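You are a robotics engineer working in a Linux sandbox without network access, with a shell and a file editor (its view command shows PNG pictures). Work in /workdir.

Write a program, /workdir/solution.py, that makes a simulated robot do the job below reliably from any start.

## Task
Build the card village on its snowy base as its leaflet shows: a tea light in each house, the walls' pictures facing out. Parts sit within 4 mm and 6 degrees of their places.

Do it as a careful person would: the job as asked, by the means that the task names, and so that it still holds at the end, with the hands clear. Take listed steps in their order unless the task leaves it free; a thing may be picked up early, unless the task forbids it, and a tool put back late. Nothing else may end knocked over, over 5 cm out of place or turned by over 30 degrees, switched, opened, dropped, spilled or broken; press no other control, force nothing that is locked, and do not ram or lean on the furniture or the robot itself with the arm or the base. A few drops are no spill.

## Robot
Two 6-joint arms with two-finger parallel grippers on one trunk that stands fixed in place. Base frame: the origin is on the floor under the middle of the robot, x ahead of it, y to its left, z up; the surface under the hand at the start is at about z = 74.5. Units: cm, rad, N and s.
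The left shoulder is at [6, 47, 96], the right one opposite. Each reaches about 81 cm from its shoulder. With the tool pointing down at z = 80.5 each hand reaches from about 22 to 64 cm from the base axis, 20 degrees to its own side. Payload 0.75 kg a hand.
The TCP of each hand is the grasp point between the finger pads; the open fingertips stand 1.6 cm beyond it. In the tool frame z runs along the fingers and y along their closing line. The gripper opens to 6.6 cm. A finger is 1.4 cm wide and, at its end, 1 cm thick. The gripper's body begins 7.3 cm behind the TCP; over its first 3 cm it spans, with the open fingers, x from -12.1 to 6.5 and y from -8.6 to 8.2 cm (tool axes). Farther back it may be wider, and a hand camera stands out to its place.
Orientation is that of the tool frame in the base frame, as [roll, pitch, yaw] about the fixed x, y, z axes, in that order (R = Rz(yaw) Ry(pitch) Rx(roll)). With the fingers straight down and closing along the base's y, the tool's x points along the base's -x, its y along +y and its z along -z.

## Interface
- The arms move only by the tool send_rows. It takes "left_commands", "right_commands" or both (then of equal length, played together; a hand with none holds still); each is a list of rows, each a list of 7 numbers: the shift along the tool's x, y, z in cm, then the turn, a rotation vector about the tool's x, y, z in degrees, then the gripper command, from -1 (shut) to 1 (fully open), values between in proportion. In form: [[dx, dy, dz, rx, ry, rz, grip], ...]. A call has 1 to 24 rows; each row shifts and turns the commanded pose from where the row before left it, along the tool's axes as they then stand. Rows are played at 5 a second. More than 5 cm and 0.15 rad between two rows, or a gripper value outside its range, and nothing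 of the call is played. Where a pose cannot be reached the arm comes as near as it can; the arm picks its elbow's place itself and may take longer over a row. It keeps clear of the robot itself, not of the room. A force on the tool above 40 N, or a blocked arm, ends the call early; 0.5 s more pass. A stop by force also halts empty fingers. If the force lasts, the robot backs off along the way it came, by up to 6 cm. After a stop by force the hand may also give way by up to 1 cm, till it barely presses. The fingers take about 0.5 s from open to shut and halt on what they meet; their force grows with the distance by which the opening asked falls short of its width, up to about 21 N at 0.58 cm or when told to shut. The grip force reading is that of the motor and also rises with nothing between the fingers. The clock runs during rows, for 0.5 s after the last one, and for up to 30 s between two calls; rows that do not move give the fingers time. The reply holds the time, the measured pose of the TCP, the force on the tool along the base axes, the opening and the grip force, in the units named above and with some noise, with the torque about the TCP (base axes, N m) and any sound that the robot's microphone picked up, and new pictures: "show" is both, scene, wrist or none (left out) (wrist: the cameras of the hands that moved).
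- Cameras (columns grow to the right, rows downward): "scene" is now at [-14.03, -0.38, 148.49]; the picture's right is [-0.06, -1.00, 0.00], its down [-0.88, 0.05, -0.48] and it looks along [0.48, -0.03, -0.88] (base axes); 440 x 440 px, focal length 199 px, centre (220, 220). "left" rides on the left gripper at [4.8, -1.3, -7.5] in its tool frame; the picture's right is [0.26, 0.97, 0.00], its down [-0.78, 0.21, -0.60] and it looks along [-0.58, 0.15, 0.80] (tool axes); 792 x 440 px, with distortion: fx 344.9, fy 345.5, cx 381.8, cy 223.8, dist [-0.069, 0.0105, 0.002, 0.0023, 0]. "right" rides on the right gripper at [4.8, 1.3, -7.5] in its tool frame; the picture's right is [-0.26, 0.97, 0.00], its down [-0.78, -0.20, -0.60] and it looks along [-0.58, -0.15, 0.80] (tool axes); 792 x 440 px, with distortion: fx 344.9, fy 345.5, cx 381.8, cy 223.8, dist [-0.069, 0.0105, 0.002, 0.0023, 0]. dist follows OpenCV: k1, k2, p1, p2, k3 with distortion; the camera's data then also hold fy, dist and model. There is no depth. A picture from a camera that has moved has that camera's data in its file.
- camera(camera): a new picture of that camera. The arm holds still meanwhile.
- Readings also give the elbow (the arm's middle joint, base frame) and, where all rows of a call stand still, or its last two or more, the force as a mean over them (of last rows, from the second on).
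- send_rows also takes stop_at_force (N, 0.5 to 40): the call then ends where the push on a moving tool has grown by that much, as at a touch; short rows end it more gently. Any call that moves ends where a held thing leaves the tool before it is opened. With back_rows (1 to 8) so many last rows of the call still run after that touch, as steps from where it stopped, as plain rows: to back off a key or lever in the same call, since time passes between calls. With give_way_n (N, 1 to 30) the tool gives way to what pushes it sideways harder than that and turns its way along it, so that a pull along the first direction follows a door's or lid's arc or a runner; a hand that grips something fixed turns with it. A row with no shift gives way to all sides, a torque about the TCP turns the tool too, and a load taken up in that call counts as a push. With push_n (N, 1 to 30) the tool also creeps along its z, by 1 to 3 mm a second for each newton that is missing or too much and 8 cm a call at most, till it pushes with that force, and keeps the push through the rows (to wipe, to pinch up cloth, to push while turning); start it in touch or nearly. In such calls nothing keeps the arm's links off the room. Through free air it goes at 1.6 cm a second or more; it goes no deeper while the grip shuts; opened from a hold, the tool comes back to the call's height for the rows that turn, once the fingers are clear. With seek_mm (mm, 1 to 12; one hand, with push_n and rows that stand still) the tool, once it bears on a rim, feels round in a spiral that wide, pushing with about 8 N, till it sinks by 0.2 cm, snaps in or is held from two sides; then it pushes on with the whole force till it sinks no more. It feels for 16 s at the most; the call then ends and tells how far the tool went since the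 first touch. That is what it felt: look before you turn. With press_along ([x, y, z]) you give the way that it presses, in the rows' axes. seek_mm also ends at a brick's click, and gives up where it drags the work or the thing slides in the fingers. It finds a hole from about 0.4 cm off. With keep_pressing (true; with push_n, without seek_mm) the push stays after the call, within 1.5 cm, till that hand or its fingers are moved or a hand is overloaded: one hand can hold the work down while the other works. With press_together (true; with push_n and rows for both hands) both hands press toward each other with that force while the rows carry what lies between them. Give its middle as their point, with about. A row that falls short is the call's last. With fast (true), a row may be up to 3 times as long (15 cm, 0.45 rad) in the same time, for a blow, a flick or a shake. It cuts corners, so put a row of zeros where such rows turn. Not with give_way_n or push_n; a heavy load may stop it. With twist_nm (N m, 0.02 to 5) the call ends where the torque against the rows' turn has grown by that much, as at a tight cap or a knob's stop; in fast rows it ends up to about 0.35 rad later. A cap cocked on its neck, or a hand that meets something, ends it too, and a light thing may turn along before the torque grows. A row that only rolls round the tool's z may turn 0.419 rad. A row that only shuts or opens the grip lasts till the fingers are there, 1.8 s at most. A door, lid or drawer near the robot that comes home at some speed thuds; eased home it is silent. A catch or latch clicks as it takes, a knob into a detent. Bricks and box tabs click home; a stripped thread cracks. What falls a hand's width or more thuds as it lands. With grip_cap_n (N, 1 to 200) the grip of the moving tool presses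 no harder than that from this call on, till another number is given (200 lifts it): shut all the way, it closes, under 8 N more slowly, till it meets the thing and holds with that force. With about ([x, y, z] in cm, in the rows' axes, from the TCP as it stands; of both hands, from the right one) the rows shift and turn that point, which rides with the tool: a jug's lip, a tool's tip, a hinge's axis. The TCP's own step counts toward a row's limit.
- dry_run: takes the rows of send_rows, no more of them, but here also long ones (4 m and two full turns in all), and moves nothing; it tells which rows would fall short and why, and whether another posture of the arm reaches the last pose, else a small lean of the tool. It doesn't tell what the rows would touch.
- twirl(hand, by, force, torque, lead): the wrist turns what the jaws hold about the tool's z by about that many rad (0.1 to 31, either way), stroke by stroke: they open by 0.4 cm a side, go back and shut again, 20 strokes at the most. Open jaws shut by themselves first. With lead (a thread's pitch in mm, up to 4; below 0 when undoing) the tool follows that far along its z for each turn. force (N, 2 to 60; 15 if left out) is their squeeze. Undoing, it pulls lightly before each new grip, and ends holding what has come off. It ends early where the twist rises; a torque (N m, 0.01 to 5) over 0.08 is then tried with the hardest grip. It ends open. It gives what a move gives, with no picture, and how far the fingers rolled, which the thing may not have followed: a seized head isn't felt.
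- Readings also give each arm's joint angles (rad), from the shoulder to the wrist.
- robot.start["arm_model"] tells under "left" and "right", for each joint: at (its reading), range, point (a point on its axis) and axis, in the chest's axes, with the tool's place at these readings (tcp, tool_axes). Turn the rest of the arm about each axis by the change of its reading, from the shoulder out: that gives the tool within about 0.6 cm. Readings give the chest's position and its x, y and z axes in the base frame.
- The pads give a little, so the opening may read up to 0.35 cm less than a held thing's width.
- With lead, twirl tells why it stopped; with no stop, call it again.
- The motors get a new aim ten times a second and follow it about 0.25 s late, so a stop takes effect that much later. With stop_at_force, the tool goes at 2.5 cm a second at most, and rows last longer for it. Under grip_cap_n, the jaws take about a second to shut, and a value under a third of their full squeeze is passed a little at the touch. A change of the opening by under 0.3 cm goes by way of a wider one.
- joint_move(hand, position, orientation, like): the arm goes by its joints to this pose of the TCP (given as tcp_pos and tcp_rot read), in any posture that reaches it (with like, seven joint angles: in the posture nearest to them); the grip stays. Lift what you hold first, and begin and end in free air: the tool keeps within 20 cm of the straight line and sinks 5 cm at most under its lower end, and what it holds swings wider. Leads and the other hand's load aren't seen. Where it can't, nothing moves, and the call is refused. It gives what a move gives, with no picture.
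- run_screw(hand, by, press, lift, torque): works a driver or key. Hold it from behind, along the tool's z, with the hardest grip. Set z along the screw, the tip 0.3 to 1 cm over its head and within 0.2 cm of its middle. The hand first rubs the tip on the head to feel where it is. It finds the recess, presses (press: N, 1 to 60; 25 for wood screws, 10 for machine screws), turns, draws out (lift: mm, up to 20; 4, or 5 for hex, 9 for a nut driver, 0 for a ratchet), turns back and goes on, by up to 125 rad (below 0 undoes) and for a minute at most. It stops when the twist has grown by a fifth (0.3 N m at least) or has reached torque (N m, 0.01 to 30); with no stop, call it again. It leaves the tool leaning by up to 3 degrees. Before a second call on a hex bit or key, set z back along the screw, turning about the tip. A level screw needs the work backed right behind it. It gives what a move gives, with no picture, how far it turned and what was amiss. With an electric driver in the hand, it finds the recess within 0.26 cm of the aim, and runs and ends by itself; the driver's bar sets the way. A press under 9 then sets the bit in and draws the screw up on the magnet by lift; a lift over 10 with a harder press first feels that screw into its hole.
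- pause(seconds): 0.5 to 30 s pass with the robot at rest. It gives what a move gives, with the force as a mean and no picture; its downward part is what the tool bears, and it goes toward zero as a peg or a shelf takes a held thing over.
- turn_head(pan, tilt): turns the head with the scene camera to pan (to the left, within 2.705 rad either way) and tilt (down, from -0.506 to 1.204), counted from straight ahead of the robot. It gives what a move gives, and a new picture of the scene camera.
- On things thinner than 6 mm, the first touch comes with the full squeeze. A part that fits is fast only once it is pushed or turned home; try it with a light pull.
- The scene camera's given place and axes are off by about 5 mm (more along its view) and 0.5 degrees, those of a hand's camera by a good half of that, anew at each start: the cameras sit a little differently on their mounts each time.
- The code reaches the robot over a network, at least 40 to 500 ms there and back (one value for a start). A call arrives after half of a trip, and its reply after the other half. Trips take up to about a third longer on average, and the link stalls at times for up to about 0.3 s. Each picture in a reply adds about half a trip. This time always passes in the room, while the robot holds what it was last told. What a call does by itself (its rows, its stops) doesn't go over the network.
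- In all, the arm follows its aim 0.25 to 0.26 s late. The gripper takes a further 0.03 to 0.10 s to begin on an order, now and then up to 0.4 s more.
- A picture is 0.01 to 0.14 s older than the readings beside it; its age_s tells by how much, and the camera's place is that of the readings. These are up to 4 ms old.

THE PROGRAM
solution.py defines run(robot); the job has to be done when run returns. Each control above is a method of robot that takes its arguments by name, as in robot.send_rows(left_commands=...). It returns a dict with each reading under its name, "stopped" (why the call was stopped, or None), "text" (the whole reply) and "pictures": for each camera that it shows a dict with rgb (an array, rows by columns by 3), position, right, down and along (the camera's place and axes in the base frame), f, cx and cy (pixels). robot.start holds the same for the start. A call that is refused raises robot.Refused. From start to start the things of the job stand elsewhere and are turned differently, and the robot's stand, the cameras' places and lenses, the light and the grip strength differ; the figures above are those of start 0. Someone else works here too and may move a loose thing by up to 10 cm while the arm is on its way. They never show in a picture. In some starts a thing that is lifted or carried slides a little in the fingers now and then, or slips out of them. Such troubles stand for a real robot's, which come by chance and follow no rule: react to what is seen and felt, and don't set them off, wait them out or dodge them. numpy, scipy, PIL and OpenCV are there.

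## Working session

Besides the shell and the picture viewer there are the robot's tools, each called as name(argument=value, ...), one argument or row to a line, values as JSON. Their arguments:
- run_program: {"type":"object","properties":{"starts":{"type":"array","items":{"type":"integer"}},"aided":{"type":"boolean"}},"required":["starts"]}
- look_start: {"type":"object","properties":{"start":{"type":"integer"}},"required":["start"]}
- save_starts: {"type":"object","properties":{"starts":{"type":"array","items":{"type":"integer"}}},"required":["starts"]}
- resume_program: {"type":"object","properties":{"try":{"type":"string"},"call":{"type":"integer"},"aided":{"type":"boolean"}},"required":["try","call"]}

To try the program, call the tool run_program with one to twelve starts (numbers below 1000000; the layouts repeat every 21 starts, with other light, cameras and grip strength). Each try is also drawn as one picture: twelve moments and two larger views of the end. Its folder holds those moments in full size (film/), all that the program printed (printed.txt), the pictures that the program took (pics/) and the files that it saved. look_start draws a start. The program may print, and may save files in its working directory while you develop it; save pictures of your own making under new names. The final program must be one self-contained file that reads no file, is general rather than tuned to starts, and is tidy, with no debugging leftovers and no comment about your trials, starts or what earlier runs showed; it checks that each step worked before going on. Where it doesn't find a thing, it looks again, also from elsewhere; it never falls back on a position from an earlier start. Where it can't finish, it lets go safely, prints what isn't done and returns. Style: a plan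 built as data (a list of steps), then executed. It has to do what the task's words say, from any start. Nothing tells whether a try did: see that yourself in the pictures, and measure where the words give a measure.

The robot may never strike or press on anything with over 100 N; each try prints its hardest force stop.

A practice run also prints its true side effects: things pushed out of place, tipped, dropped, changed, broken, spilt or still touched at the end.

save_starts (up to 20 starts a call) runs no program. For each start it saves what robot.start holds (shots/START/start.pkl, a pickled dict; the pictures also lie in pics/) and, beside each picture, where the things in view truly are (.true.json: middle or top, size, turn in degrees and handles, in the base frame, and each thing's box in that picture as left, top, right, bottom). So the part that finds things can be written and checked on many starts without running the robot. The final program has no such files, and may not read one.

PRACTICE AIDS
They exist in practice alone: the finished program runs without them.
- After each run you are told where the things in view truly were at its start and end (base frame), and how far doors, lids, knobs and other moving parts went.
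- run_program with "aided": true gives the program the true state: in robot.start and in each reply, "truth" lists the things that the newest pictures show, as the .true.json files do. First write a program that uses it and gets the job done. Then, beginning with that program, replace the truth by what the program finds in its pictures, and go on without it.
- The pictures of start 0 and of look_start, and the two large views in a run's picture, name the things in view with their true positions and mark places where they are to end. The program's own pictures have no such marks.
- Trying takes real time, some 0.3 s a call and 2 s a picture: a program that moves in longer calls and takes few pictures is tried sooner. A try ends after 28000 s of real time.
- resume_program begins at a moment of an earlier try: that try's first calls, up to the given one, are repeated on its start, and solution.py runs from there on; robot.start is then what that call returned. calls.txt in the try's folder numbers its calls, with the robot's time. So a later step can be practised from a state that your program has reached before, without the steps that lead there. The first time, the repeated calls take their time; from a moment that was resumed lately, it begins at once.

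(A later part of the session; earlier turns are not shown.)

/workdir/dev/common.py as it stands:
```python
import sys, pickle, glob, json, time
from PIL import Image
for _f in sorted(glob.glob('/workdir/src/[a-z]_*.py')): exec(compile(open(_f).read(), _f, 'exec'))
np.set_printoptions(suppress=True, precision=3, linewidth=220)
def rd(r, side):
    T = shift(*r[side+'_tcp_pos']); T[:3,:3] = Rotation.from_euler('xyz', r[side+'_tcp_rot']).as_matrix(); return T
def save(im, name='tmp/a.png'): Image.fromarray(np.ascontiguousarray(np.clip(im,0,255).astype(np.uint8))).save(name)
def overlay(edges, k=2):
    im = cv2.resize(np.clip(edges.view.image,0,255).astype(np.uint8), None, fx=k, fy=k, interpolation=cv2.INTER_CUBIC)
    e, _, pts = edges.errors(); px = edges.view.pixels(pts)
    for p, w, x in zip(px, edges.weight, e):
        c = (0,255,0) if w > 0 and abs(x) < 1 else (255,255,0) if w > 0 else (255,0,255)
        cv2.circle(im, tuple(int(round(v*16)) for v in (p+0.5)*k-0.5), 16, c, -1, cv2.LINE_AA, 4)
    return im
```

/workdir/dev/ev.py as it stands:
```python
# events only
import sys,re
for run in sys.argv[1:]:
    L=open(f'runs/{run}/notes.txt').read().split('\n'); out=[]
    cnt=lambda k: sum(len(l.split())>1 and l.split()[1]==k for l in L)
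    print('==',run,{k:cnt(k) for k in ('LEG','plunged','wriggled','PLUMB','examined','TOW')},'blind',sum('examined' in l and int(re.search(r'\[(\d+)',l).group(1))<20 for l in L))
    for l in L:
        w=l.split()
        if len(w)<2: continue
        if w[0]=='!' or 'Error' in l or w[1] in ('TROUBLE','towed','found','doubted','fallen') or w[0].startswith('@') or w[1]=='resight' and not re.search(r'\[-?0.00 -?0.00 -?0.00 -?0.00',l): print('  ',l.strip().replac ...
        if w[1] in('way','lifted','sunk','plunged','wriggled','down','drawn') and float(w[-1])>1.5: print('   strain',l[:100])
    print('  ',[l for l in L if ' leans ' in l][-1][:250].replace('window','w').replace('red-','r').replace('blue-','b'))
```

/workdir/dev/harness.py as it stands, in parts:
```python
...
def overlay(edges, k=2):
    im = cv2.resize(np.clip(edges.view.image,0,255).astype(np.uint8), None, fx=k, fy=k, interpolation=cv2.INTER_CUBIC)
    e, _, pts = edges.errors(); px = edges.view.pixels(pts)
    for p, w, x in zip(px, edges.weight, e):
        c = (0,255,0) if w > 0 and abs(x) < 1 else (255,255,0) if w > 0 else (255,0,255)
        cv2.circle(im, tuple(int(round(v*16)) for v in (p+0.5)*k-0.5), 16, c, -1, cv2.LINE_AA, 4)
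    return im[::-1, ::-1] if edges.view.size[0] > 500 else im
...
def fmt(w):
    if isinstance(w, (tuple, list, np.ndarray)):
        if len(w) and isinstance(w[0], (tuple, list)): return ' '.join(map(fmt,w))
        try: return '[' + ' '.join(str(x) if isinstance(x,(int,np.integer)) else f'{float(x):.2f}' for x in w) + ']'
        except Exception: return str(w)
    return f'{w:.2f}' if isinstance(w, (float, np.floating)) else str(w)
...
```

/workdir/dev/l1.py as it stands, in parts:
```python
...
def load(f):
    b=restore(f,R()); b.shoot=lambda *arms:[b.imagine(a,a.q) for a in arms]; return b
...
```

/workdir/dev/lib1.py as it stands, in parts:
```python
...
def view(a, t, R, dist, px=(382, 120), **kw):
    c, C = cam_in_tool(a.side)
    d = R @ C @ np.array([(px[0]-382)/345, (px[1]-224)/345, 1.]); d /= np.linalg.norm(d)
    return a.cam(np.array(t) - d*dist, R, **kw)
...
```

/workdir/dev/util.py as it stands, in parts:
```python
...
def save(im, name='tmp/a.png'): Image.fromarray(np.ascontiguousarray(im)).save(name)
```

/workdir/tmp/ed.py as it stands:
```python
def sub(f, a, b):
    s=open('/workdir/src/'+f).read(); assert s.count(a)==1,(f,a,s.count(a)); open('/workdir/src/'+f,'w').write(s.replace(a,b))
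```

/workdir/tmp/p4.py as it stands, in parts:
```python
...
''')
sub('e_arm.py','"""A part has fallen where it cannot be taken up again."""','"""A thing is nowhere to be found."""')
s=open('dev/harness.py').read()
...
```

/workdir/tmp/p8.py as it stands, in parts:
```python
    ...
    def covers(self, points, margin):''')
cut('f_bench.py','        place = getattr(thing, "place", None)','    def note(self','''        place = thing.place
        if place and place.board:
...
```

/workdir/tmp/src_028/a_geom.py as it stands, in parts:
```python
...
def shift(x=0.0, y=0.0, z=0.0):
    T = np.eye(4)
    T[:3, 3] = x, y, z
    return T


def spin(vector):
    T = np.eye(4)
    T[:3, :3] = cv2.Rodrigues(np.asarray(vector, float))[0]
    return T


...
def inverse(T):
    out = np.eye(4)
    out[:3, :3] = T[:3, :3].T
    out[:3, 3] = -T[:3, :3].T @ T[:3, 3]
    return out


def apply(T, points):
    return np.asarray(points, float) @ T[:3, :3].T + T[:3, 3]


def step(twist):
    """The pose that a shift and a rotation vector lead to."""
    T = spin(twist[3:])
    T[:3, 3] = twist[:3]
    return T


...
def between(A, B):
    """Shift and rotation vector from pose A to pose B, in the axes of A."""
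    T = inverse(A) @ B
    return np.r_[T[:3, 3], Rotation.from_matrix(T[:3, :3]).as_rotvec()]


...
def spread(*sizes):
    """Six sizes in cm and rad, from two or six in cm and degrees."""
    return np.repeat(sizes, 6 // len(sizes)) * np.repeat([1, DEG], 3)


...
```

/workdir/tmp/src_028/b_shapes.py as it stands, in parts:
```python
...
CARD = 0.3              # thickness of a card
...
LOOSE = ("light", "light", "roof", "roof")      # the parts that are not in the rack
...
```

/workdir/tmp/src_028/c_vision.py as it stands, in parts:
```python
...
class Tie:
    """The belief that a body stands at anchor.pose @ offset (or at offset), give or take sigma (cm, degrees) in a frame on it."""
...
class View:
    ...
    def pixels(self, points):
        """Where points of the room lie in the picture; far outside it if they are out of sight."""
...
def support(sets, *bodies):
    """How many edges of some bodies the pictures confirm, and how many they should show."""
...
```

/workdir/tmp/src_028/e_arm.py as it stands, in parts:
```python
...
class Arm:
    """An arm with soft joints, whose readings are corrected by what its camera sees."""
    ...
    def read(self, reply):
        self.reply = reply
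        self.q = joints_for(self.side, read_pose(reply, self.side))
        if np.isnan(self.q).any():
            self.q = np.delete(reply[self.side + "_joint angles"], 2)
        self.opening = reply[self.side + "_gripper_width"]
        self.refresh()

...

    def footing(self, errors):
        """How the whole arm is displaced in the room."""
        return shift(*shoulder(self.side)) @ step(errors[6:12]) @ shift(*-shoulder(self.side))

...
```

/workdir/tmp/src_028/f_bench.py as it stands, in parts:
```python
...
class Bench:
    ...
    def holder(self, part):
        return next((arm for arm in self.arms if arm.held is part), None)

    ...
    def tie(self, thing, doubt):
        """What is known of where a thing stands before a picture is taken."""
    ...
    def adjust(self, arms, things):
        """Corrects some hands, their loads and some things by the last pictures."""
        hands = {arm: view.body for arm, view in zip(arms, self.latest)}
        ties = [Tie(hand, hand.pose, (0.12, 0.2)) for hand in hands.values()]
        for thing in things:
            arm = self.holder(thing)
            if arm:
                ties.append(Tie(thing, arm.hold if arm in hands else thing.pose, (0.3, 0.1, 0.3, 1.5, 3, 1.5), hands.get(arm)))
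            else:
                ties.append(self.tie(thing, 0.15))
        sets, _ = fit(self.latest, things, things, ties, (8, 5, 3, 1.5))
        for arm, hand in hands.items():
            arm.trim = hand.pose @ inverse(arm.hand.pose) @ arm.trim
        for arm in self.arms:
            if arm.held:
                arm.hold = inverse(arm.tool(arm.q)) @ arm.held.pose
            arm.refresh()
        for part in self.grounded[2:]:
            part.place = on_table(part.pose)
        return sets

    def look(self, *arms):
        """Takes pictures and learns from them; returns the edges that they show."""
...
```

View /workdir/tmp/b.png

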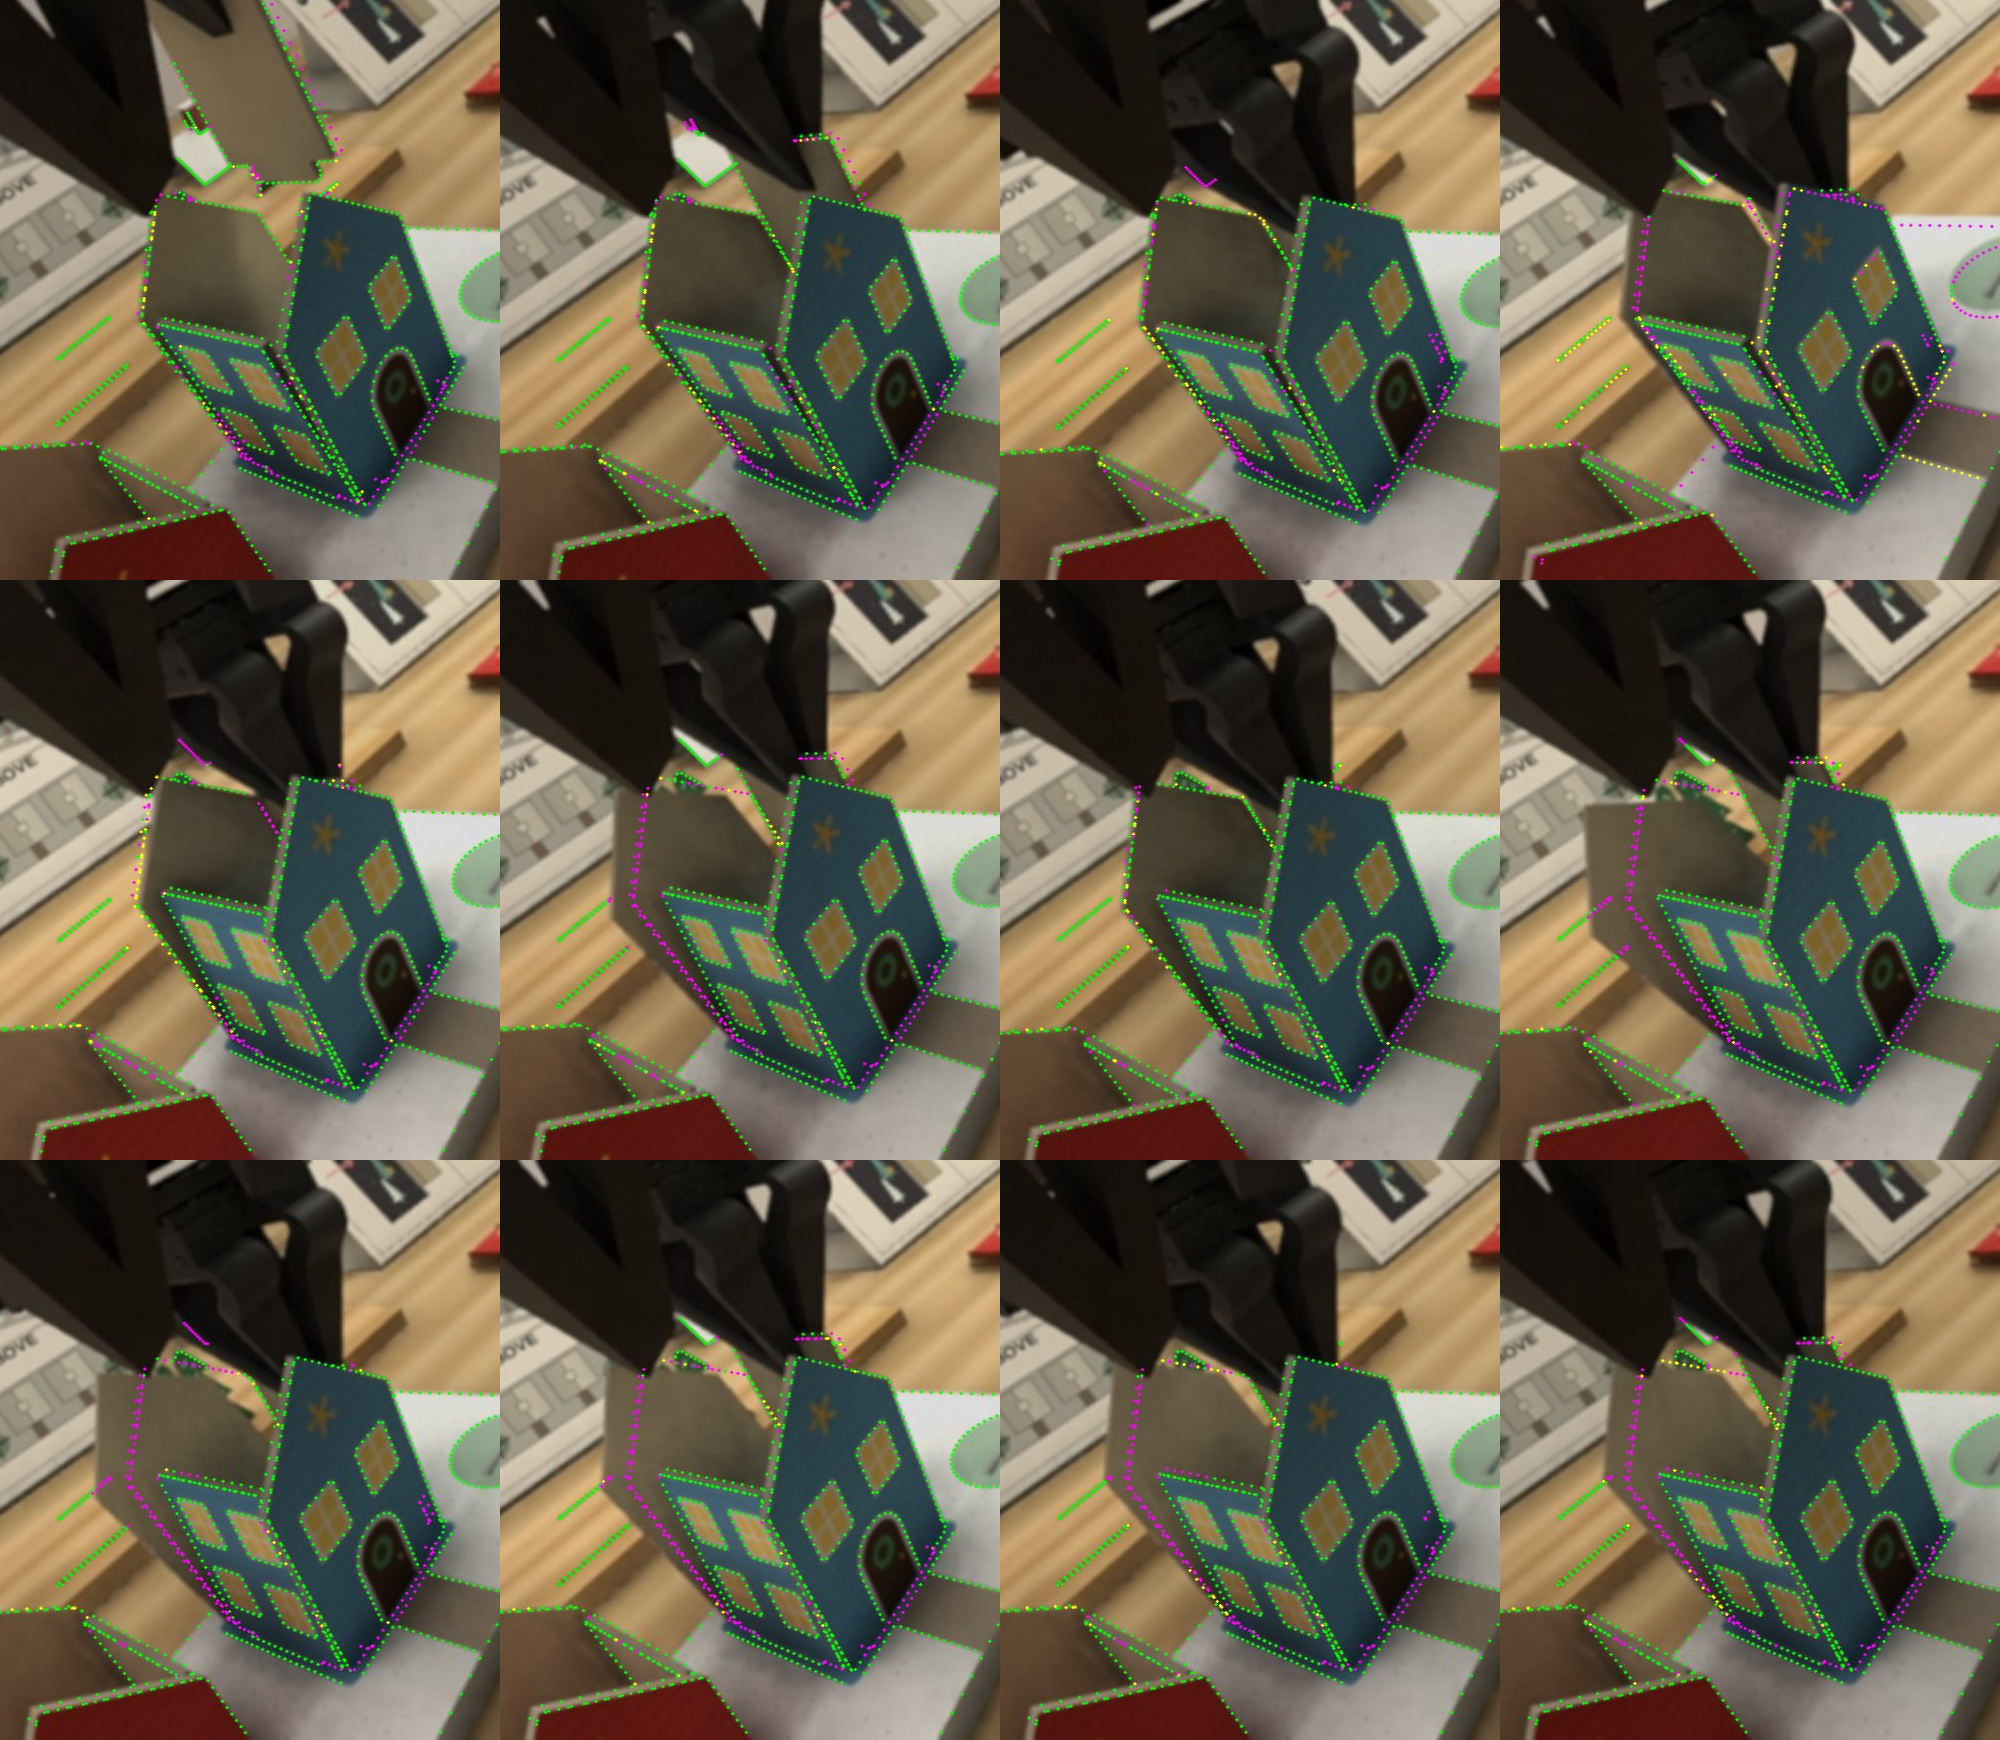

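```bash
cd /workdir && cat > dev/ins.py <<'EOF'
# insertion statistics
import sys,re,glob,collections
import numpy as np
rows=[]
for f in sorted(sum((glob.glob(f'runs/{r}_start*/notes.txt') for r in sys.argv[1:]),[])):
    cur=None
    for l in open(f):
        w=l.split()
        if len(w)<2: continue
        if w[1]=='LEG':
            cur=dict(run=f.split('/')[1],n=w[0],name=' '.join(w[2:w.index('left') if 'left' in w else w.index('right')]),side='left' if 'left' in w else 'right',pl=0,wr=0,load=None,hold=None,first=None); rows.append(cur)
        if cur is None: continue
        if w[1]=='load' and cur['load'] is None: cur['load']=re.findall(r'\[.*?\]',l)
        if w[1]=='hover' and cur['hold'] is None: cur['hold']=np.array(re.findall(r'\[(.*?)\]',l)[1].split(),float)
        if w[1]=='plunged': cur['pl']+=1
        if w[1]=='wriggled': cur['wr']+=1
by=collections.defaultdict(list)
for r in rows: by[r['name']].append(r)
for k,v in by.items():
    print(k,len(v),dict(sorted(collections.Counter(r['pl'] for r in v).items())),'wriggle',sum(r['wr']>0 for r in v),'hold rms',np.sqrt(np.mean([r['hold']**2 for r in v if r['hold'] is not None],0)).round(2))
for r in rows:
    if r['pl']>2 or (r['pl']>1 and 'window' in r['name']): print(r['run'],r['n'],r['name'],r['side'],r['pl'],r['wr'],r['load'],r['hold'])
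EOF
python dev/ins.py 024 025 026 028; python dev/ev.py 028_start157
```

```text
red window 44 {0: 2, 1: 42} wriggle 1 hold rms [0.1  0.04 0.14 0.29 0.68 0.36]
short 34 {0: 4, 1: 30} wriggle 0 hold rms [0.11 0.04 0.16 0.32 0.32 0.18]
blue gable 25 {1: 23, 2: 2} wriggle 2 hold rms [0.11 0.03 0.18 0.43 0.32 0.28]
tall 30 {0: 1, 1: 29} wriggle 0 hold rms [0.13 0.02 0.28 0.18 0.63 0.51]
light 40 {0: 4, 1: 32, 2: 1, 8: 3} wriggle 4 hold rms [0.09 0.01 0.18 0.41 0.59 0.  ]
blue door 16 {1: 13, 2: 3} wriggle 5 hold rms [0.11 0.02 0.24 0.1  0.34 0.29]
red door 17 {1: 17} wriggle 2 hold rms [0.12 0.04 0.19 0.23 0.35 0.43]
red gable 26 {1: 24, 2: 1, 3: 1} wriggle 1 hold rms [0.13 0.02 0.23 0.18 0.56 0.35]
blue window 49 {1: 44, 2: 3, 3: 1, 6: 1} wriggle 6 hold rms [0.13 0.02 0.19 0.21 0.48 0.36]
roof 28 {0: 28} wriggle 0 hold rms [0.04 0.09 0.19 0.59 0.5  0.34]
026_start138 281 red gable left 3 1 ['[16 16]', '[107 121]'] [-0.1   0.03  0.06 -0.07  0.17  0.48]
026_start142 572 blue window right 3 0 ['[21 23]', '[61 96]'] [ 0.14  0.01  0.18 -0.21 -0.21  0.34]
026_start143 388 blue window left 2 0 ['[27 33]', '[176 185]'] [-0.06 -0.01  0.11 -0.05 -0.02  0.15]
028_start149 353 blue window right 2 1 ['[32 40]', '[46 117]'] [-0.17 -0.    0.13 -0.23 -0.69  0.38]
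028_start154 429 blue window left 2 0 ['[35 40]', '[48 70]'] [ 0.11  0.    0.18  0.05 -0.47 -0.28]
028_start154 527 blue window right 6 6 ['[8 15]', '[81 101]'] [ 0.12  0.    0.02 -0.58 -1.    1.7 ]
028_start157 90 light left 8 8 ['[31 48]', '[39 48]'] [-0.03  0.02  0.39 -0.8   0.54 -0.  ]
028_start157 188 light left 8 7 ['[34 48]', '[37 42]'] [-0.    0.01  0.02  0.06  0.44  0.  ]
028_start157 289 light left 8 5 ['[31 48]', '[39 43]'] [ 0.03 -0.   -0.02  0.16 -1.   -0.  ]
== 028_start157 {'LEG': 21, 'plunged': 41, 'wriggled': 20, 'PLUMB': 3, 'examined': 26, 'TOW': 1} blind 0
   188 TROUBLE the light does not go in
   @carry  @put  @lower  @insert
   289 TROUBLE the light does not go in
   @carry  @put  @lower  @insert
   360 TROUBLE the light does not go in
   @carry  @put  @lower  @insert
   456 found rack [-0.03 0.13 -0.01 0.00 -0.00 -1.44] [53.01 -10.05 75.89] [0.00 0.00 1.00]
   456 towed [-0.34 0.09 -0.01 0.00 -0.01 -1.87]
   1179 leans rw:0.1? short:0.2 bw:0.0 rdoor:-0.0? short:-0.3 rw:0.3? bdoor:0.1 rgable:-0.2 bw:0.1? bgable:-0.1
```

```bash
cd /workdir && awk '$1>=88 && $1<=200' runs/028_start157/notes.txt | grep -v leans | cut -c1-200 | head -70; awk '$1>=355 && $1<=430' runs/028_start157/notes.txt | grep -v leans | cut -c1-200 | head -40; ls runs/028_start157/o01[0-3]*
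```

```text
90 candidate light 2.87 410 429 [33.79 -35.13 74.51] [0.00 -0.00 1.00]
90 candidate light 2.78 331 339 [37.37 14.37 74.51] [0.00 0.00 1.00]
90 candidate light 1.06 49 260 [63.65 -47.71 74.50] [0.00 -0.00 1.00]
90 candidate light 1.13 111 391 [39.77 -40.63 74.50] [-0.00 -0.00 1.00]
90 candidate light 0.95 61 334 [36.05 -40.64 74.50] [-0.00 -0.00 1.00]
90 candidate light 1.24 40 252 [44.45 33.78 74.50] [0.00 0.00 1.00]
90 candidate light 0.64 96 330 [60.17 -41.00 74.50] [-0.00 0.00 1.00]
90 candidate light 0.63 102 475 [41.75 -29.76 74.50] [0.00 -0.00 1.00]
90 candidate light 2.79 330 339 [37.37 14.37 74.51] [0.00 0.00 1.00]
90 candidate light 1.06 43 257 [63.68 -47.71 74.50] [0.00 0.00 1.00]
90 candidate light 1.09 105 399 [40.06 -40.59 74.50] [0.00 0.00 1.00]
90 candidate light 0.95 60 332 [36.06 -40.65 74.50] [-0.00 -0.00 1.00]
90 candidate light 1.23 37 236 [44.72 33.99 74.50] [-0.00 0.00 1.00]
90 candidate light 0.64 99 329 [60.16 -41.01 74.50] [-0.00 0.00 1.00]
90 candidate light 0.63 104 475 [41.73 -29.76 74.50] [0.00 -0.00 1.00]
90 candidate light 0.62 101 431 [42.23 -38.18 74.50] [-0.00 0.00 1.00]
90 candidate roof 2.48 221 1186 [43.46 -32.71 74.48] [-0.00 -0.00 1.00]
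90 candidate roof 2.50 497 1102 [43.45 -32.64 74.48] [0.00 -0.00 1.00]
90 candidate roof 2.47 421 529 [66.84 11.07 74.51] [-0.00 -0.00 1.00]
90 candidate roof 2.32 130 597 [66.68 11.01 74.48] [-0.00 -0.00 1.00]
90 candidate roof 2.88 958 1111 [43.45 -32.65 74.52] [0.00 0.00 1.00]
90 candidate roof 2.23 201 504 [66.82 10.97 74.49] [-0.00 0.00 1.00]
90 candidate roof 1.96 211 771 [76.77 -6.22 74.48] [0.00 -0.00 1.00]
90 candidate roof 1.86 208 638 [77.84 -6.16 74.48] [0.00 0.00 1.00]
90 candidate roof 2.36 418 529 [66.84 11.07 74.51] [-0.00 -0.00 1.00]
90 candidate roof 2.35 170 535 [66.84 11.05 74.48] [-0.00 -0.00 1.00]
90 candidate roof 2.28 356 502 [66.84 11.04 74.50] [0.00 0.00 1.00]
90 candidate roof 1.91 222 777 [76.79 -6.27 74.48] [-0.00 -0.00 1.00]
90 candidate roof 1.95 232 619 [77.94 -6.26 74.49] [0.00 0.00 1.00]
90 candidate roof 1.63 66 320 [33.41 30.64 74.48] [-0.00 0.00 1.00]
90 candidate roof 1.68 43 653 [43.57 30.15 74.48] [0.00 0.00 1.00]
90 candidate roof 1.69 41 621 [43.64 30.31 74.48] [0.00 -0.00 1.00]
90 schedule ['light:1.5', 'light:1.5']
90 LEG light left [0.28 0.00 -2.33 0.00 -15.00 0.00]
95 before light [47 48] 6.60
98 shut 3.61 [-0.01 -0.14 0.37 0.36 -0.24 -0.07]
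99 lifted [-0.20 0.18 0.16 -0.17 0.39 -0.20] 0.14
106 load [31 48] [39 48] 3.61
106 hover [-0.07 0.12 0.16 -0.84 1.29 0.16] hold [-0.03 0.02 0.39 -0.80 0.54 -0.00]
107 way [0.01 0.01 -0.47 0.16 0.24 -0.07] 0.13
109 settled 0.63 [0.06 -0.01 0.63 0.19 -0.05 -0.46]
110 plunged [-0.01 -0.13 0.26 -0.25 -0.01 -0.32] 0.25
111 sunk [0.06 0.03 0.26 -0.23 0.12 -0.13] 0.15
112 wriggled [0.20 0.08 0.25 -0.19 -0.11 -0.41] 0.00
113 load [38 48] [34 44] 3.62
113 in [0.16 0.08 0.26 -0.13 0.40 -0.34]
115 load [37 48] [35 45] 3.63
123 settled 0.78 [-0.04 0.04 0.68 0.02 -0.45 0.37]
124 plunged [-0.12 -0.02 0.25 -0.35 -0.17 0.65] 0.18
125 sunk [-0.09 -0.00 0.24 -0.46 0.07 0.57] 0.26
126 wriggled [0.14 0.14 0.24 -0.30 -0.33 0.33] 0.26
127 load [38 48] [40 48] 3.62
127 in [0.11 0.11 0.27 0.17 -0.27 0.41]
129 load [37 48] [36 44] 3.61
129 settled 0.31 [0.00 0.03 0.79 -0.19 0.20 -0.35]
130 plunged [-0.13 -0.09 0.34 -0.54 0.48 -0.64] 0.36
131 sunk [-0.13 -0.07 0.31 -0.60 0.66 -0.76] 0.46
132 wriggled [0.02 0.10 0.23 -0.32 0.49 -0.79] 0.17
133 load [37 48] [39 46] 3.61
133 in [0.01 0.09 0.26 -0.23 0.51 -0.74]
135 load [37 48] [35 46] 3.61
137 settled 0.81 [0.15 0.03 1.08 0.05 -0.53 0.16]
138 plunged [-0.06 0.04 0.24 -0.13 0.04 0.22] 0.13
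139 sunk [0.09 0.09 0.23 -0.23 -0.13 0.30] 0.22
140 wriggled [0.14 0.17 0.22 -0.23 -0.13 0.30] 0.14
141 load [38 48] [40 47] 3.61
141 in [0.12 0.12 0.25 -0.08 -0.20 0.32]
143 load [39 48] [36 46] 3.61
149 settled 0.68 [0.05 -0.05 0.85 0.29 0.25 -0.35]
150 plunged [-0.12 -0.08 0.20 -0.09 0.58 -0.02] 0.23
356 load [35 48] [37 46] 3.61
356 settled 0.64 [0.09 -0.01 1.07 0.20 -0.02 0.07]
357 plunged [-0.18 -0.06 0.43 0.45 0.57 -0.25] 0.72
359 load [38 48] [36 46] 3.61
360 TROUBLE the light does not go in
360 schedule ['light:2.9', 'light:1.5']
360 LEG light left [0.27 -0.03 -1.94 -0.55 -15.39 0.07]
370 load [34 48] [29 44] 3.61
370 hover [0.17 -0.03 0.06 0.12 -0.42 0.00] hold [0.05 0.02 -0.04 -0.00 -0.29 0.00]
371 way [-0.22 -0.16 0.44 -0.20 0.51 -0.03] 0.54
372 settled 0.72 [-0.13 -0.12 0.81 -0.08 0.23 -0.01]
373 plunged [0.06 -0.04 0.15 -0.08 -0.40 0.10] 0.29
374 sunk [0.11 0.05 -0.00 0.03 -0.56 0.23] 0.10
375 load [40 48] [40 44] 3.61
375 in [0.13 0.05 -0.06 0.18 -0.91 0.24]
375 down [0.13 0.05 -0.06 0.18 -0.91 0.24] 0.10
378 placed [94 96] [0.00 0.00 0.00 0.00 0.00 0.00]
378 LEG light left [-0.28 0.00 -2.33 0.00 15.00 0.00]
386 before light [48 48] 6.60
389 shut 3.61 [0.08 0.01 0.10 0.16 -0.01 0.49]
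390 lifted [0.03 0.13 0.16 0.05 -0.20 -0.42] 0.18
397 load [26 48] [39 46] 3.61
397 hover [0.14 0.23 -0.05 0.32 -1.50 -0.10] hold [0.06 0.01 0.14 0.06 -1.17 0.00]
398 way [-0.06 0.00 0.14 -0.07 -0.08 -0.36] 0.20
401 settled 0.39 [-0.05 -0.05 0.71 -0.17 -0.07 -0.45]
402 plunged [-0.05 0.16 0.16 0.12 -0.29 -0.55] 0.27
403 sunk [-0.04 0.16 0.12 0.12 -0.29 -0.56] 0.28
404 load [38 48] [42 44] 3.61
404 in [-0.01 0.14 0.06 0.29 0.11 -0.52]
404 down [-0.01 0.14 0.06 0.29 0.11 -0.52] 0.27
407 placed [94 96] [0.00 0.06 0.06 -1.91 -0.03 0.00]
407 DONE red light
407 LEG light right [-0.38 0.00 -2.34 0.00 20.00 0.00]
414 before light [48 48] 6.60
418 shut 3.55 [-0.00 -0.05 -0.21 -0.20 -0.45 -0.12]
419 lifted [0.27 0.00 0.12 0.05 -0.81 0.05] 0.14
426 load [42 48] [41 44] 3.56
426 hover [-0.22 0.10 -0.40 0.60 0.06 0.09] hold [-0.10 0.01 -0.20 0.33 0.12 0.00]
427 way [-0.06 0.20 -0.03 0.36 -0.01 -0.04] 0.15
430 settled 0.31 [-0.08 0.11 0.74 0.36 -0.12 0.25]
runs/028_start157/o0106_0.jpg
runs/028_start157/o0106_1.jpg
runs/028_start157/o0113_0.jpg
runs/028_start157/o0113_1.jpg
runs/028_start157/o0115_0.jpg
runs/028_start157/o0115_1.jpg
runs/028_start157/o0127_0.jpg
runs/028_start157/o0127_1.jpg
runs/028_start157/o0129_0.jpg
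runs/028_start157/o0129_1.jpg
runs/028_start157/o0133_0.jpg
runs/028_start157/o0133_1.jpg
runs/028_start157/o0135_0.jpg
runs/028_start157/o0135_1.jpg
```

```bash
cd /workdir && cat dev/l1.py; cat tmp/ed.py; cat > dev/k9.py <<'EOF'
import sys,glob
exec(open('dev/l1.py').read())
run,n0,n1=sys.argv[1],int(sys.argv[2]),int(sys.argv[3])
first=None
for f in sorted(glob.glob(f'runs/{run}/look*.pkl')):
    n=int(f[-8:-4])
    if not n0<=n<=n1: continue
    b=load(f)
    for a in b.arms:
        if a.held:
            if first is None: first=a.hold
            print(n,a.side,a.held.name,between(first,a.hold)/spread(1,1),'trim',between(a.trim.T@a.trim*0+np.eye(4),inverse(a.hand.pose)@a.trim@a.hand.pose)/spread(1,1))
EOF
python dev/k9.py 028_start154 540 610
```

```text
exec(open('dev/common.py').read()); exec(open('dev/harness.py').read())
class R: n=0
Bench.note=lambda *a,**k: None
def load(f):
    b=restore(f,R()); b.shoot=lambda *arms:[b.imagine(a,a.q) for a in arms]; return b
def label(b,p):
    o=p.place.offset; h='r' if o[0,3]<0 else 'b'
    return h+p.kind[0]+('' if p.kind!='window' else 'i' if abs(o[0,3])<4 else 'o')
if __name__=='__main__':
  run=sys.argv[1]
  for f in sorted(glob.glob(f'runs/{run}/look*.pkl')):
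    n=int(f[-8:-4])
    if not int(sys.argv[2])<=n<=int(sys.argv[3]): continue
    b=load(f); b.look(*b.shot); out=[]
    for p in b.riders(b.base)[1:]:
        if not p.place.slot: continue
        res=[]
        for lean in (-5.7,0,5.7):
            p.pose=p.place.pose@turn(X,lean)
            sets,_=fit(b.latest,[p],b.things,[Tie(p,p.pose,(0.08,0.04,0.03,0.6,0.2,0.3))],(3,1.5))
            w=sum((e.weight*(abs(e.errors()[0])<1)).sum() for e in sets)
            res.append((w,between(p.place.pose,p.pose)[3]/DEG))
        p.pose=p.place.pose
        k=int(np.argmax([r[0] for r in res])); s=sorted(r[0] for r in res)
        if s[2]>8: out.append(f"{label(b,p)}:{'-0+'[k]}{abs(res[k][1]):.1f}({s[2]:.0f}/{s[1]:.0f})")
    print(n,''.join(a.side[0] for a in b.shot),*out,flush=True)
def sub(f, a, b):
    s=open('/workdir/src/'+f).read(); assert s.count(a)==1,(f,a,s.count(a)); open('/workdir/src/'+f,'w').write(s.replace(a,b))
546 rl rwo:00.4(12/3) bwi:00.2(83/6) rd:+5.6(33/6) rwi:00.1(49/5) bd:+5.6(106/28) rg:+5.6(32/4) bg:+5.6(35/14)
549 rl bwi:00.1(90/7) rd:+5.5(32/7) rwi:00.3(50/4) bd:+5.5(118/26) rg:+5.6(30/3) bg:+5.7(17/8)
557 rl bwi:00.0(90/12) rd:+5.5(32/7) rwi:00.3(52/1) bd:+5.6(120/26) rg:+5.7(18/4) bg:+5.7(12/8)
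559 rl bwi:00.8(73/7) rwi:-5.4(26/9) bd:+5.4(52/47) bg:00.0(12/8)
564 rl bwi:-5.6(84/11) rd:+5.6(32/7) rwi:00.3(56/5) bd:+5.6(111/25) rg:+5.7(21/3) bg:00.1(15/10)
566 rl bwi:-5.5(80/8) rd:+5.6(32/7) rwi:00.3(51/5) bd:+5.5(112/25) rg:+5.6(24/3)
576 rl bwi:-5.5(78/7) rd:+5.6(31/6) rwi:00.3(51/4) bd:+5.5(113/23) rg:+5.6(17/5) bg:+5.8(9/2)
578 rl bwi:-5.5(76/9) rd:+5.6(31/6) rwi:00.3(50/6) bd:+5.5(107/29) rg:+5.5(24/6)
583 rl bwi:-5.5(75/10) rd:+5.6(31/6) rwi:00.3(60/4) bd:+5.5(114/27) rg:+5.7(18/6)
585 rl bwi:-5.5(80/12) rd:+5.5(32/7) rwi:00.3(56/5) bd:+5.5(116/26) rg:+5.6(23/6)
591 rl bwi:-5.6(73/7) rd:+5.6(32/7) rwi:00.3(55/4) bd:+5.5(109/22) rg:+5.7(19/6)
593 rl bwi:-5.5(75/7) rd:+5.6(31/7) rwi:00.3(53/6) bd:+5.5(106/21) rg:+5.6(23/7)
598 rl bwi:-5.5(72/9) rd:+5.6(32/7) rwi:00.4(59/5) bd:+5.5(119/26) rg:+5.8(16/5)
610 rl rwo:00.4(10/3) bwi:-5.4(77/7) rd:+5.6(31/7) rwi:00.2(48/8) bd:+5.6(108/29) rg:+5.5(29/9) bwo:00.1(19/4)
546 right blue window [0. 0. 0. 0. 0. 0.] trim [0. 0. 0. 0. 0. 0.]
549 right blue window [ 0.12  0.    0.02 -0.58 -1.    1.7 ] trim [-0.    0.01 -0.04 -0.04  0.05  0.02]
557 right blue window [ 0.13  0.    0.02 -0.53 -0.7   2.04] trim [ 0.01  0.   -0.04 -0.01  0.01 -0.01]
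559 right blue window [ 0.06  0.03  0.08 -0.76 -0.67  2.47] trim [ 0.01  0.01 -0.02 -0.05  0.   -0.03]
564 right blue window [ 0.1   0.01 -0.21 -0.3  -0.2   2.68] trim [-0.2   0.    0.06 -0.06  0.05 -0.02]
566 right blue window [ 0.07  0.02 -0.09 -0.59 -0.35  2.19] trim [ 0.08 -0.03 -0.04 -0.07  0.06 -0.07]
576 right blue window [ 0.11 -0.01  0.01 -0.78 -0.56  2.24] trim [ 0.08 -0.04 -0.02 -0.03  0.04 -0.07]
578 right blue window [ 0.08  0.    0.03 -1.28 -0.65  3.07] trim [ 0.1  -0.07 -0.04 -0.04  0.04 -0.04]
583 right blue window [ 0.15 -0.02  0.04 -1.01 -1.22  2.24] trim [ 0.1  -0.05 -0.02 -0.07  0.02 -0.02]
585 right blue window [ 0.08  0.02  0.02 -0.79 -0.67  2.95] trim [ 0.11 -0.07 -0.03 -0.05  0.02 -0.05]
591 right blue window [ 0.09 -0.02  0.04 -0.91 -0.6   2.3 ] trim [ 0.1  -0.06 -0.02 -0.07 -0.01 -0.06]
593 right blue window [ 0.01  0.01  0.06 -0.89 -0.36  2.59] trim [ 0.09 -0.05 -0.04 -0.08  0.01 -0.03]
598 right blue window [ 0.04  0.02  0.05 -0.61 -0.37  2.13] trim [ 0.1  -0.05 -0.04 -0.05  0.02 -0.04]
```

```bash
cd /workdir && cat dev/common.py | head -20; python - <<'EOF'
exec(open('tmp/ed.py').read())
sub('f_bench.py','''        ties = [Tie(hand, hand.pose, (0.12, 0.2)) for hand in hands.values()]
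        for thing in things:
            arm = self.holder(thing)
            if arm:
                ties.append(Tie(thing, arm.hold if arm in hands else thing.pose, (0.3, 0.1, 0.3, 1.5, 3, 1.5), hands.get(arm)))
            else:
                ties.append(self.tie(thing, 0.15))
''','''        ties = [Tie(hand, hand.pose, (0.12, 0.2)) for hand in hands.values()]
        ties += [arm.clasp(hands.get(arm)) for arm in self.arms if arm.held]
        ties += [self.tie(thing, 0.15) for thing in things if not self.holder(thing)]
''')
sub('e_arm.py','''    def footing(self, errors):''','''    def clasp(self, hand=None):
        """What is known of how the load lies in the fingers, or in a hand seen for them. A card lies flat between the pads."""
        hold, sigma, frame = self.hold, (0.3, 0.1, 0.3, 1.5, 3, 1.5), np.eye(4)
        if self.opening < 2 * CARD and self.held.kind not in LOOSE:
            hold = spin(np.cross(hold[:3, 1], Y * np.sign(hold[1, 1]))) @ hold
            hold = shift(y=-hold[1, 3]) @ hold
            sigma, frame = (0.3, 0.03, 0.3, 0.15, 3, 0.1), inverse(hold)
        return Tie(self.held, hold if hand else self.hand.pose @ hold, sigma, hand, frame)

    def footing(self, errors):''')
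EOF
cat > dev/k10.py <<'EOF'
# old against new hold estimate at the first look of each card
import sys,glob,re
exec(open('dev/l1.py').read())
new=Arm.clasp
def old(self,hand=None): return Tie(self.held,self.hold if hand else self.held.pose,(0.3,0.1,0.3,1.5,3,1.5),hand)
E={0:[],1:[]}
for run in sys.argv[1:]:
    shut=None
    for l in open(f'runs/{run}/notes.txt'):
        w=l.split()
        if len(w)<2: continue
        if w[1]=='shut': shut=np.array(re.findall(r'\[(.*?)\]',l)[0].split(),float)
        if w[1]=='load' and shut is not None and float(w[-1])<0.5:
            out=[]
            for k,c in enumerate((old,new)):
                Arm.clasp=c
                b=load(f'runs/{run}/look{int(w[0]):04d}.pkl'); a=[a for a in b.arms if a.held][0]; h0=a.hold
                true=inverse(step(shut*spread(1,1)*(1,0,1,0,1,0)))@h0
                sets=b.look(*b.shot); e=between(true,a.hold)/spread(1,1); E[k].append(e)
                out+= [fmt(e),fmt(support(sets,a.held))]
            print(run[-3:],w[0],a.held.name.ljust(11),*out,flush=True); shut=None
for k in E: print(np.sqrt(np.mean(np.square(E[k]),0)), np.abs(E[k]).max(0))
EOF
(python dev/k10.py 028_start154 028_start149 > tmp/o1.txt & python dev/k10.py 026_start142 028_start151 > tmp/o2.txt; wait); cat tmp/o1.txt tmp/o2.txt
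```

```text
import sys, pickle, glob, json, time
from PIL import Image
for _f in sorted(glob.glob('/workdir/src/[a-z]_*.py')): exec(compile(open(_f).read(), _f, 'exec'))
np.set_printoptions(suppress=True, precision=3, linewidth=220)
def rd(r, side):
    T = shift(*r[side+'_tcp_pos']); T[:3,:3] = Rotation.from_euler('xyz', r[side+'_tcp_rot']).as_matrix(); return T
def save(im, name='tmp/a.png'): Image.fromarray(np.ascontiguousarray(np.clip(im,0,255).astype(np.uint8))).save(name)
def overlay(edges, k=2):
    im = cv2.resize(np.clip(edges.view.image,0,255).astype(np.uint8), None, fx=k, fy=k, interpolation=cv2.INTER_CUBIC)
    e, _, pts = edges.errors(); px = edges.view.pixels(pts)
    for p, w, x in zip(px, edges.weight, e):
        c = (0,255,0) if w > 0 and abs(x) < 1 else (255,255,0) if w > 0 else (255,0,255)
        cv2.circle(im, tuple(int(round(v*16)) for v in (p+0.5)*k-0.5), 16, c, -1, cv2.LINE_AA, 4)
    return imTraceback (most recent call last):
  File "/workdir/dev/k10.py", line 3, in <module>
    exec(open('dev/l1.py').read())
    ~~~~^^^^^^^^^^^^^^^^^^^^^^^^^^
  File "<string>", line 13, in <module>
ValueError: invalid literal for int() with base 10: '028_start149'
Traceback (most recent call last):
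  File "/workdir/dev/k10.py", line 3, in <module>
    exec(open('dev/l1.py').read())
    ~~~~^^^^^^^^^^^^^^^^^^^^^^^^^^
  File "<string>", line 13, in <module>
ValueError: invalid literal for int() with base 10: '028_start151'
```

```bash
cd /workdir && sed -i "s/exec(open('dev\/l1.py').read())/exec(open('dev\/l1.py').read().split('if __name__')[0])/" dev/k10.py dev/k9.py; export OMP_NUM_THREADS=1 OPENBLAS_NUM_THREADS=1; (python dev/k10.py 028_start154 028_start149 > tmp/o1.txt & python dev/k10.py 026_start142 028_start151 > tmp/o2.txt; wait); cat tmp/o1.txt tmp/o2.txt
```

```text
154 169 blue door   [-0.12 0.01 0.07 0.05 0.25 -0.20] [221 236] [-0.13 0.01 0.07 0.02 0.29 -0.03] [221 235]
154 204 red door    [0.04 0.03 0.02 0.24 -0.06 -0.51] [144 161] [0.05 -0.00 0.03 0.03 -0.40 -0.01] [146 161]
154 243 blue gable  [-0.00 0.06 0.01 0.23 -0.23 0.72] [149 165] [-0.02 0.01 0.02 0.04 0.09 0.03] [143 165]
154 273 blue gable  [0.01 0.00 -0.03 -0.04 0.00 -0.13] [121 150] [0.01 0.00 -0.03 -0.03 0.07 -0.02] [122 150]
154 308 red gable   [0.06 0.04 0.09 0.24 0.27 -0.39] [136 145] [0.07 0.00 0.09 0.03 0.08 -0.04] [137 145]
154 338 red gable   [0.11 0.02 0.03 -0.05 0.26 0.11] [121 134] [0.11 0.01 0.05 -0.01 0.22 0.01] [120 134]
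154 371 red window  [0.05 -0.00 0.05 -0.02 -0.23 -0.22] [73 87] [0.04 0.00 0.06 -0.01 -0.22 -0.01] [71 87]
154 410 red window  [-0.01 0.02 -0.07 -0.03 -0.06 0.07] [41 53] [-0.01 0.01 -0.08 0.01 -0.01 -0.00] [41 53]
154 448 blue window [0.15 0.00 0.02 0.05 -0.63 -0.28] [83 110] [0.12 0.00 0.02 -0.02 -0.48 -0.01] [78 110]
154 520 blue window [-0.11 -0.01 0.02 0.18 -0.16 0.14] [205 222] [-0.12 -0.01 0.01 0.02 -0.10 0.01] [210 222]
154 546 blue window [0.01 0.00 -0.05 -0.58 -0.83 1.70] [89 116] [-0.08 -0.00 -0.07 -0.02 -0.21 0.00] [67 122]
149 183 red door    [0.05 0.05 0.03 -0.14 -0.19 0.31] [100 148] [0.06 0.03 0.02 0.01 -0.37 -0.00] [109 150]
149 223 blue gable  [-0.05 0.02 0.02 -0.02 -0.10 -0.11] [141 157] [-0.04 0.01 0.01 -0.01 -0.08 -0.02] [133 158]
149 255 blue door   [0.14 -0.01 -0.05 0.04 -0.56 -0.14] [180 236] [0.15 -0.02 -0.05 -0.02 -0.62 -0.03] [181 236]
149 297 red gable   [-0.03 -0.03 -0.01 -0.05 0.10 -0.60] [109 141] [-0.09 -0.02 -0.07 0.07 -0.04 -0.12] [102 141]
149 332 blue window [-0.03 -0.07 0.13 0.84 -0.38 0.38] [163 203] [0.08 0.02 0.05 0.03 0.07 -0.02] [164 203]
149 372 blue window [-0.18 -0.00 -0.50 -0.23 -0.69 0.38] [78 157] [-0.15 0.00 -0.43 -0.02 -0.07 0.01] [64 157]
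149 415 red window  [0.01 0.05 -0.00 0.15 -0.29 0.04] [63 86] [0.02 0.04 -0.08 0.08 -0.23 -0.00] [58 88]
149 449 red window  [0.07 0.03 0.05 0.14 0.10 -0.06] [124 139] [0.06 0.03 0.06 0.06 0.05 0.01] [120 138]
149 496 red window  [0.03 0.04 -0.02 -0.11 -0.27 0.41] [132 147] [0.03 0.02 -0.02 0.03 -0.24 -0.00] [131 147]
149 719 short       [0.00 0.02 0.05 -0.11 -0.84 -0.11] [76 116] [-0.00 0.02 0.03 -0.01 -0.58 -0.01] [76 116]
149 776 short       [0.03 0.02 0.09 0.04 0.16 0.12] [94 116] [0.04 0.01 0.09 0.03 -0.05 0.02] [95 116]
149 807 tall        [-0.14 -0.00 -0.04 -0.29 -0.28 -0.68] [97 181] [-0.14 0.02 -0.08 0.00 0.23 -0.01] [99 179]
149 847 tall        [0.03 -0.00 -0.07 -0.16 -0.35 -0.28] [121 153] [0.09 0.00 -0.10 -0.02 -0.30 -0.03] [121 153]
[0.08 0.03 0.11 0.25 0.38 0.48] [0.18 0.07 0.5  0.84 0.84 1.7 ]
[0.09 0.02 0.1  0.03 0.27 0.03] [0.15 0.04 0.43 0.08 0.62 0.12]
142 189 blue door   [-0.06 -0.02 0.12 0.05 -0.04 0.92] [204 234] [-0.05 -0.06 0.14 -0.06 0.15 0.05] [209 235]
142 227 red door    [0.08 0.03 0.01 0.08 -0.08 -0.14] [144 161] [0.08 0.02 0.01 0.02 -0.12 -0.01] [144 161]
142 260 blue gable  [-0.19 0.03 -0.11 0.25 0.25 0.17] [142 155] [-0.20 0.01 -0.12 0.03 0.36 0.01] [135 153]
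142 290 blue gable  [-0.09 -0.06 -0.10 -0.32 0.62 0.10] [138 164] [-0.01 -0.02 -0.10 -0.04 0.13 0.03] [143 163]
142 327 red gable   [-0.05 0.02 -0.01 0.07 0.19 -0.15] [136 149] [-0.05 0.01 -0.02 0.01 0.15 -0.02] [137 150]
142 360 red gable   [0.05 0.01 -0.04 0.21 -0.42 0.50] [118 137] [0.05 -0.01 -0.05 0.06 -0.24 0.07] [117 137]
142 423 red window  [0.02 0.00 -0.04 -0.14 0.17 1.23] [79 102] [0.09 -0.02 -0.09 0.00 0.05 0.01] [71 111]
142 462 red window  [0.18 -0.02 -0.18 0.16 -0.29 0.09] [67 114] [0.15 -0.02 -0.13 -0.01 -0.05 0.02] [76 113]
142 511 blue window [0.25 -0.02 -0.09 0.02 -0.07 0.01] [103 152] [0.26 -0.02 -0.10 0.01 -0.06 0.02] [105 152]
142 560 blue window [-0.14 0.00 -0.01 0.21 -0.22 -0.03] [197 216] [-0.15 -0.00 -0.01 0.08 -0.27 -0.05] [198 217]
142 593 blue window [0.05 0.01 0.08 -0.21 -0.01 0.34] [82 119] [0.04 0.01 0.05 -0.03 0.13 0.00] [89 123]
142 860 short       [0.05 -0.01 0.14 0.11 -0.27 0.11] [80 117] [0.05 -0.01 0.14 0.01 -0.17 0.00] [81 117]
142 890 short       [0.03 0.01 0.02 -0.07 -0.24 0.21] [78 115] [0.02 0.00 0.00 -0.02 -0.21 0.00] [78 115]
142 932 tall        [-0.09 0.01 -0.09 -0.12 -0.05 0.29] [139 172] [-0.10 0.01 -0.13 -0.01 0.23 -0.00] [137 172]
142 963 tall        [-0.06 0.02 0.01 0.24 -0.71 0.86] [131 171] [-0.08 -0.01 -0.09 0.00 -0.14 0.01] [126 171]
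151 207 blue door   [-0.02 0.01 0.07 0.03 -0.16 -0.11] [213 224] [-0.02 0.01 0.07 0.02 -0.17 -0.02] [212 223]
151 245 blue gable  [-0.01 0.04 -0.02 0.08 -0.05 0.26] [147 164] [-0.01 0.02 -0.02 0.02 0.07 0.04] [146 164]
151 284 red gable   [-0.13 0.01 -0.24 0.13 1.98 -0.23] [148 164] [-0.13 -0.00 -0.23 0.04 2.03 -0.03] [146 164]
151 321 red door    [-0.07 -0.01 0.08 0.20 0.23 0.88] [153 165] [-0.00 0.00 0.04 0.02 0.29 0.03] [146 164]
151 349 red door    [-0.14 0.10 -0.08 0.57 0.52 0.30] [143 152] [-0.07 0.02 -0.04 0.02 0.07 0.00] [146 152]
151 383 red window  [-0.02 0.00 0.01 0.41 -0.34 -0.43] [81 117] [-0.03 0.01 0.01 0.00 -0.57 -0.01] [71 117]
151 418 red window  [-0.21 0.02 -0.11 0.46 3.40 0.44] [63 79] [-0.22 -0.01 -0.11 -0.00 3.65 0.01] [60 81]
151 470 blue window [0.08 0.00 -0.02 0.11 -0.59 -0.49] [116 153] [0.05 0.01 -0.02 -0.00 -0.42 -0.03] [123 156]
151 508 blue window [-0.02 -0.01 -0.01 0.18 -0.23 0.24] [217 225] [-0.01 -0.01 -0.02 0.03 -0.18 0.03] [216 225]
151 536 blue window [0.12 0.01 -0.32 -0.16 0.02 0.23] [67 72] [0.12 0.01 -0.32 -0.04 0.09 0.00] [66 72]
151 746 short       [0.03 0.01 0.02 0.04 0.14 -0.11] [77 114] [0.04 0.01 0.02 0.02 0.01 -0.01] [77 114]
151 774 short       [-0.10 0.01 0.06 0.06 -0.36 0.09] [91 121] [-0.10 0.01 0.06 0.01 -0.33 -0.00] [90 121]
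151 824 tall        [0.00 0.00 -0.11 -0.21 -0.43 0.28] [126 161] [0.01 0.01 -0.11 -0.02 0.05 0.00] [121 162]
151 859 tall        [-0.07 0.02 0.01 0.06 0.18 0.17] [131 176] [-0.08 0.01 0.01 0.04 0.28 0.01] [131 176]
[0.11 0.03 0.1  0.21 0.79 0.44] [0.25 0.1  0.32 0.57 3.4  1.23]
[0.1  0.02 0.11 0.03 0.8  0.03] [0.26 0.06 0.32 0.08 3.65 0.07]
```

```bash
cd /workdir && cat > dev/k11.py <<'EOF'
import sys
exec(open('dev/l1.py').read().split('if __name__')[0])
ims=[]
for spec in sys.argv[1:]:
    run,n=spec.split(':'); b=load(f'runs/{run}/look{int(n):04d}.pkl'); a=[a for a in b.arms if a.held][0]; h0=a.hold
    sets=b.look(*b.shot); print(between(h0,a.hold)/spread(1,1),[support([s],a.held) for s in sets])
    for e in sets:
        k=5; px=e.view.pixels(apply(a.held.pose,a.held.shape.corners)); c=np.clip((px.min(0)+px.max(0))/2,(90,90),e.view.size-90).astype(int)
        im=overlay(e,k)[::-1,::-1][(c[1]-90)*k:(c[1]+90)*k,(c[0]-90)*k:(c[0]+90)*k][::-1,::-1]
        ims.append((255*(im/255.)**0.7))
save(np.vstack([np.hstack(ims[i:i+2]) for i in range(0,len(ims),2)]),'tmp/b.png')
EOF
python dev/k11.py 028_start154:546 028_start149:372
```

```text
[ 0.03 -0.   -0.   -0.02 -0.38  0.  ] [(np.int64(8), np.int64(20)), (np.int64(59), np.int64(102))]
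[-0.14  0.    0.2  -0.02 -0.07  0.01] [(np.int64(31), np.int64(40)), (np.int64(33), np.int64(117))]
```

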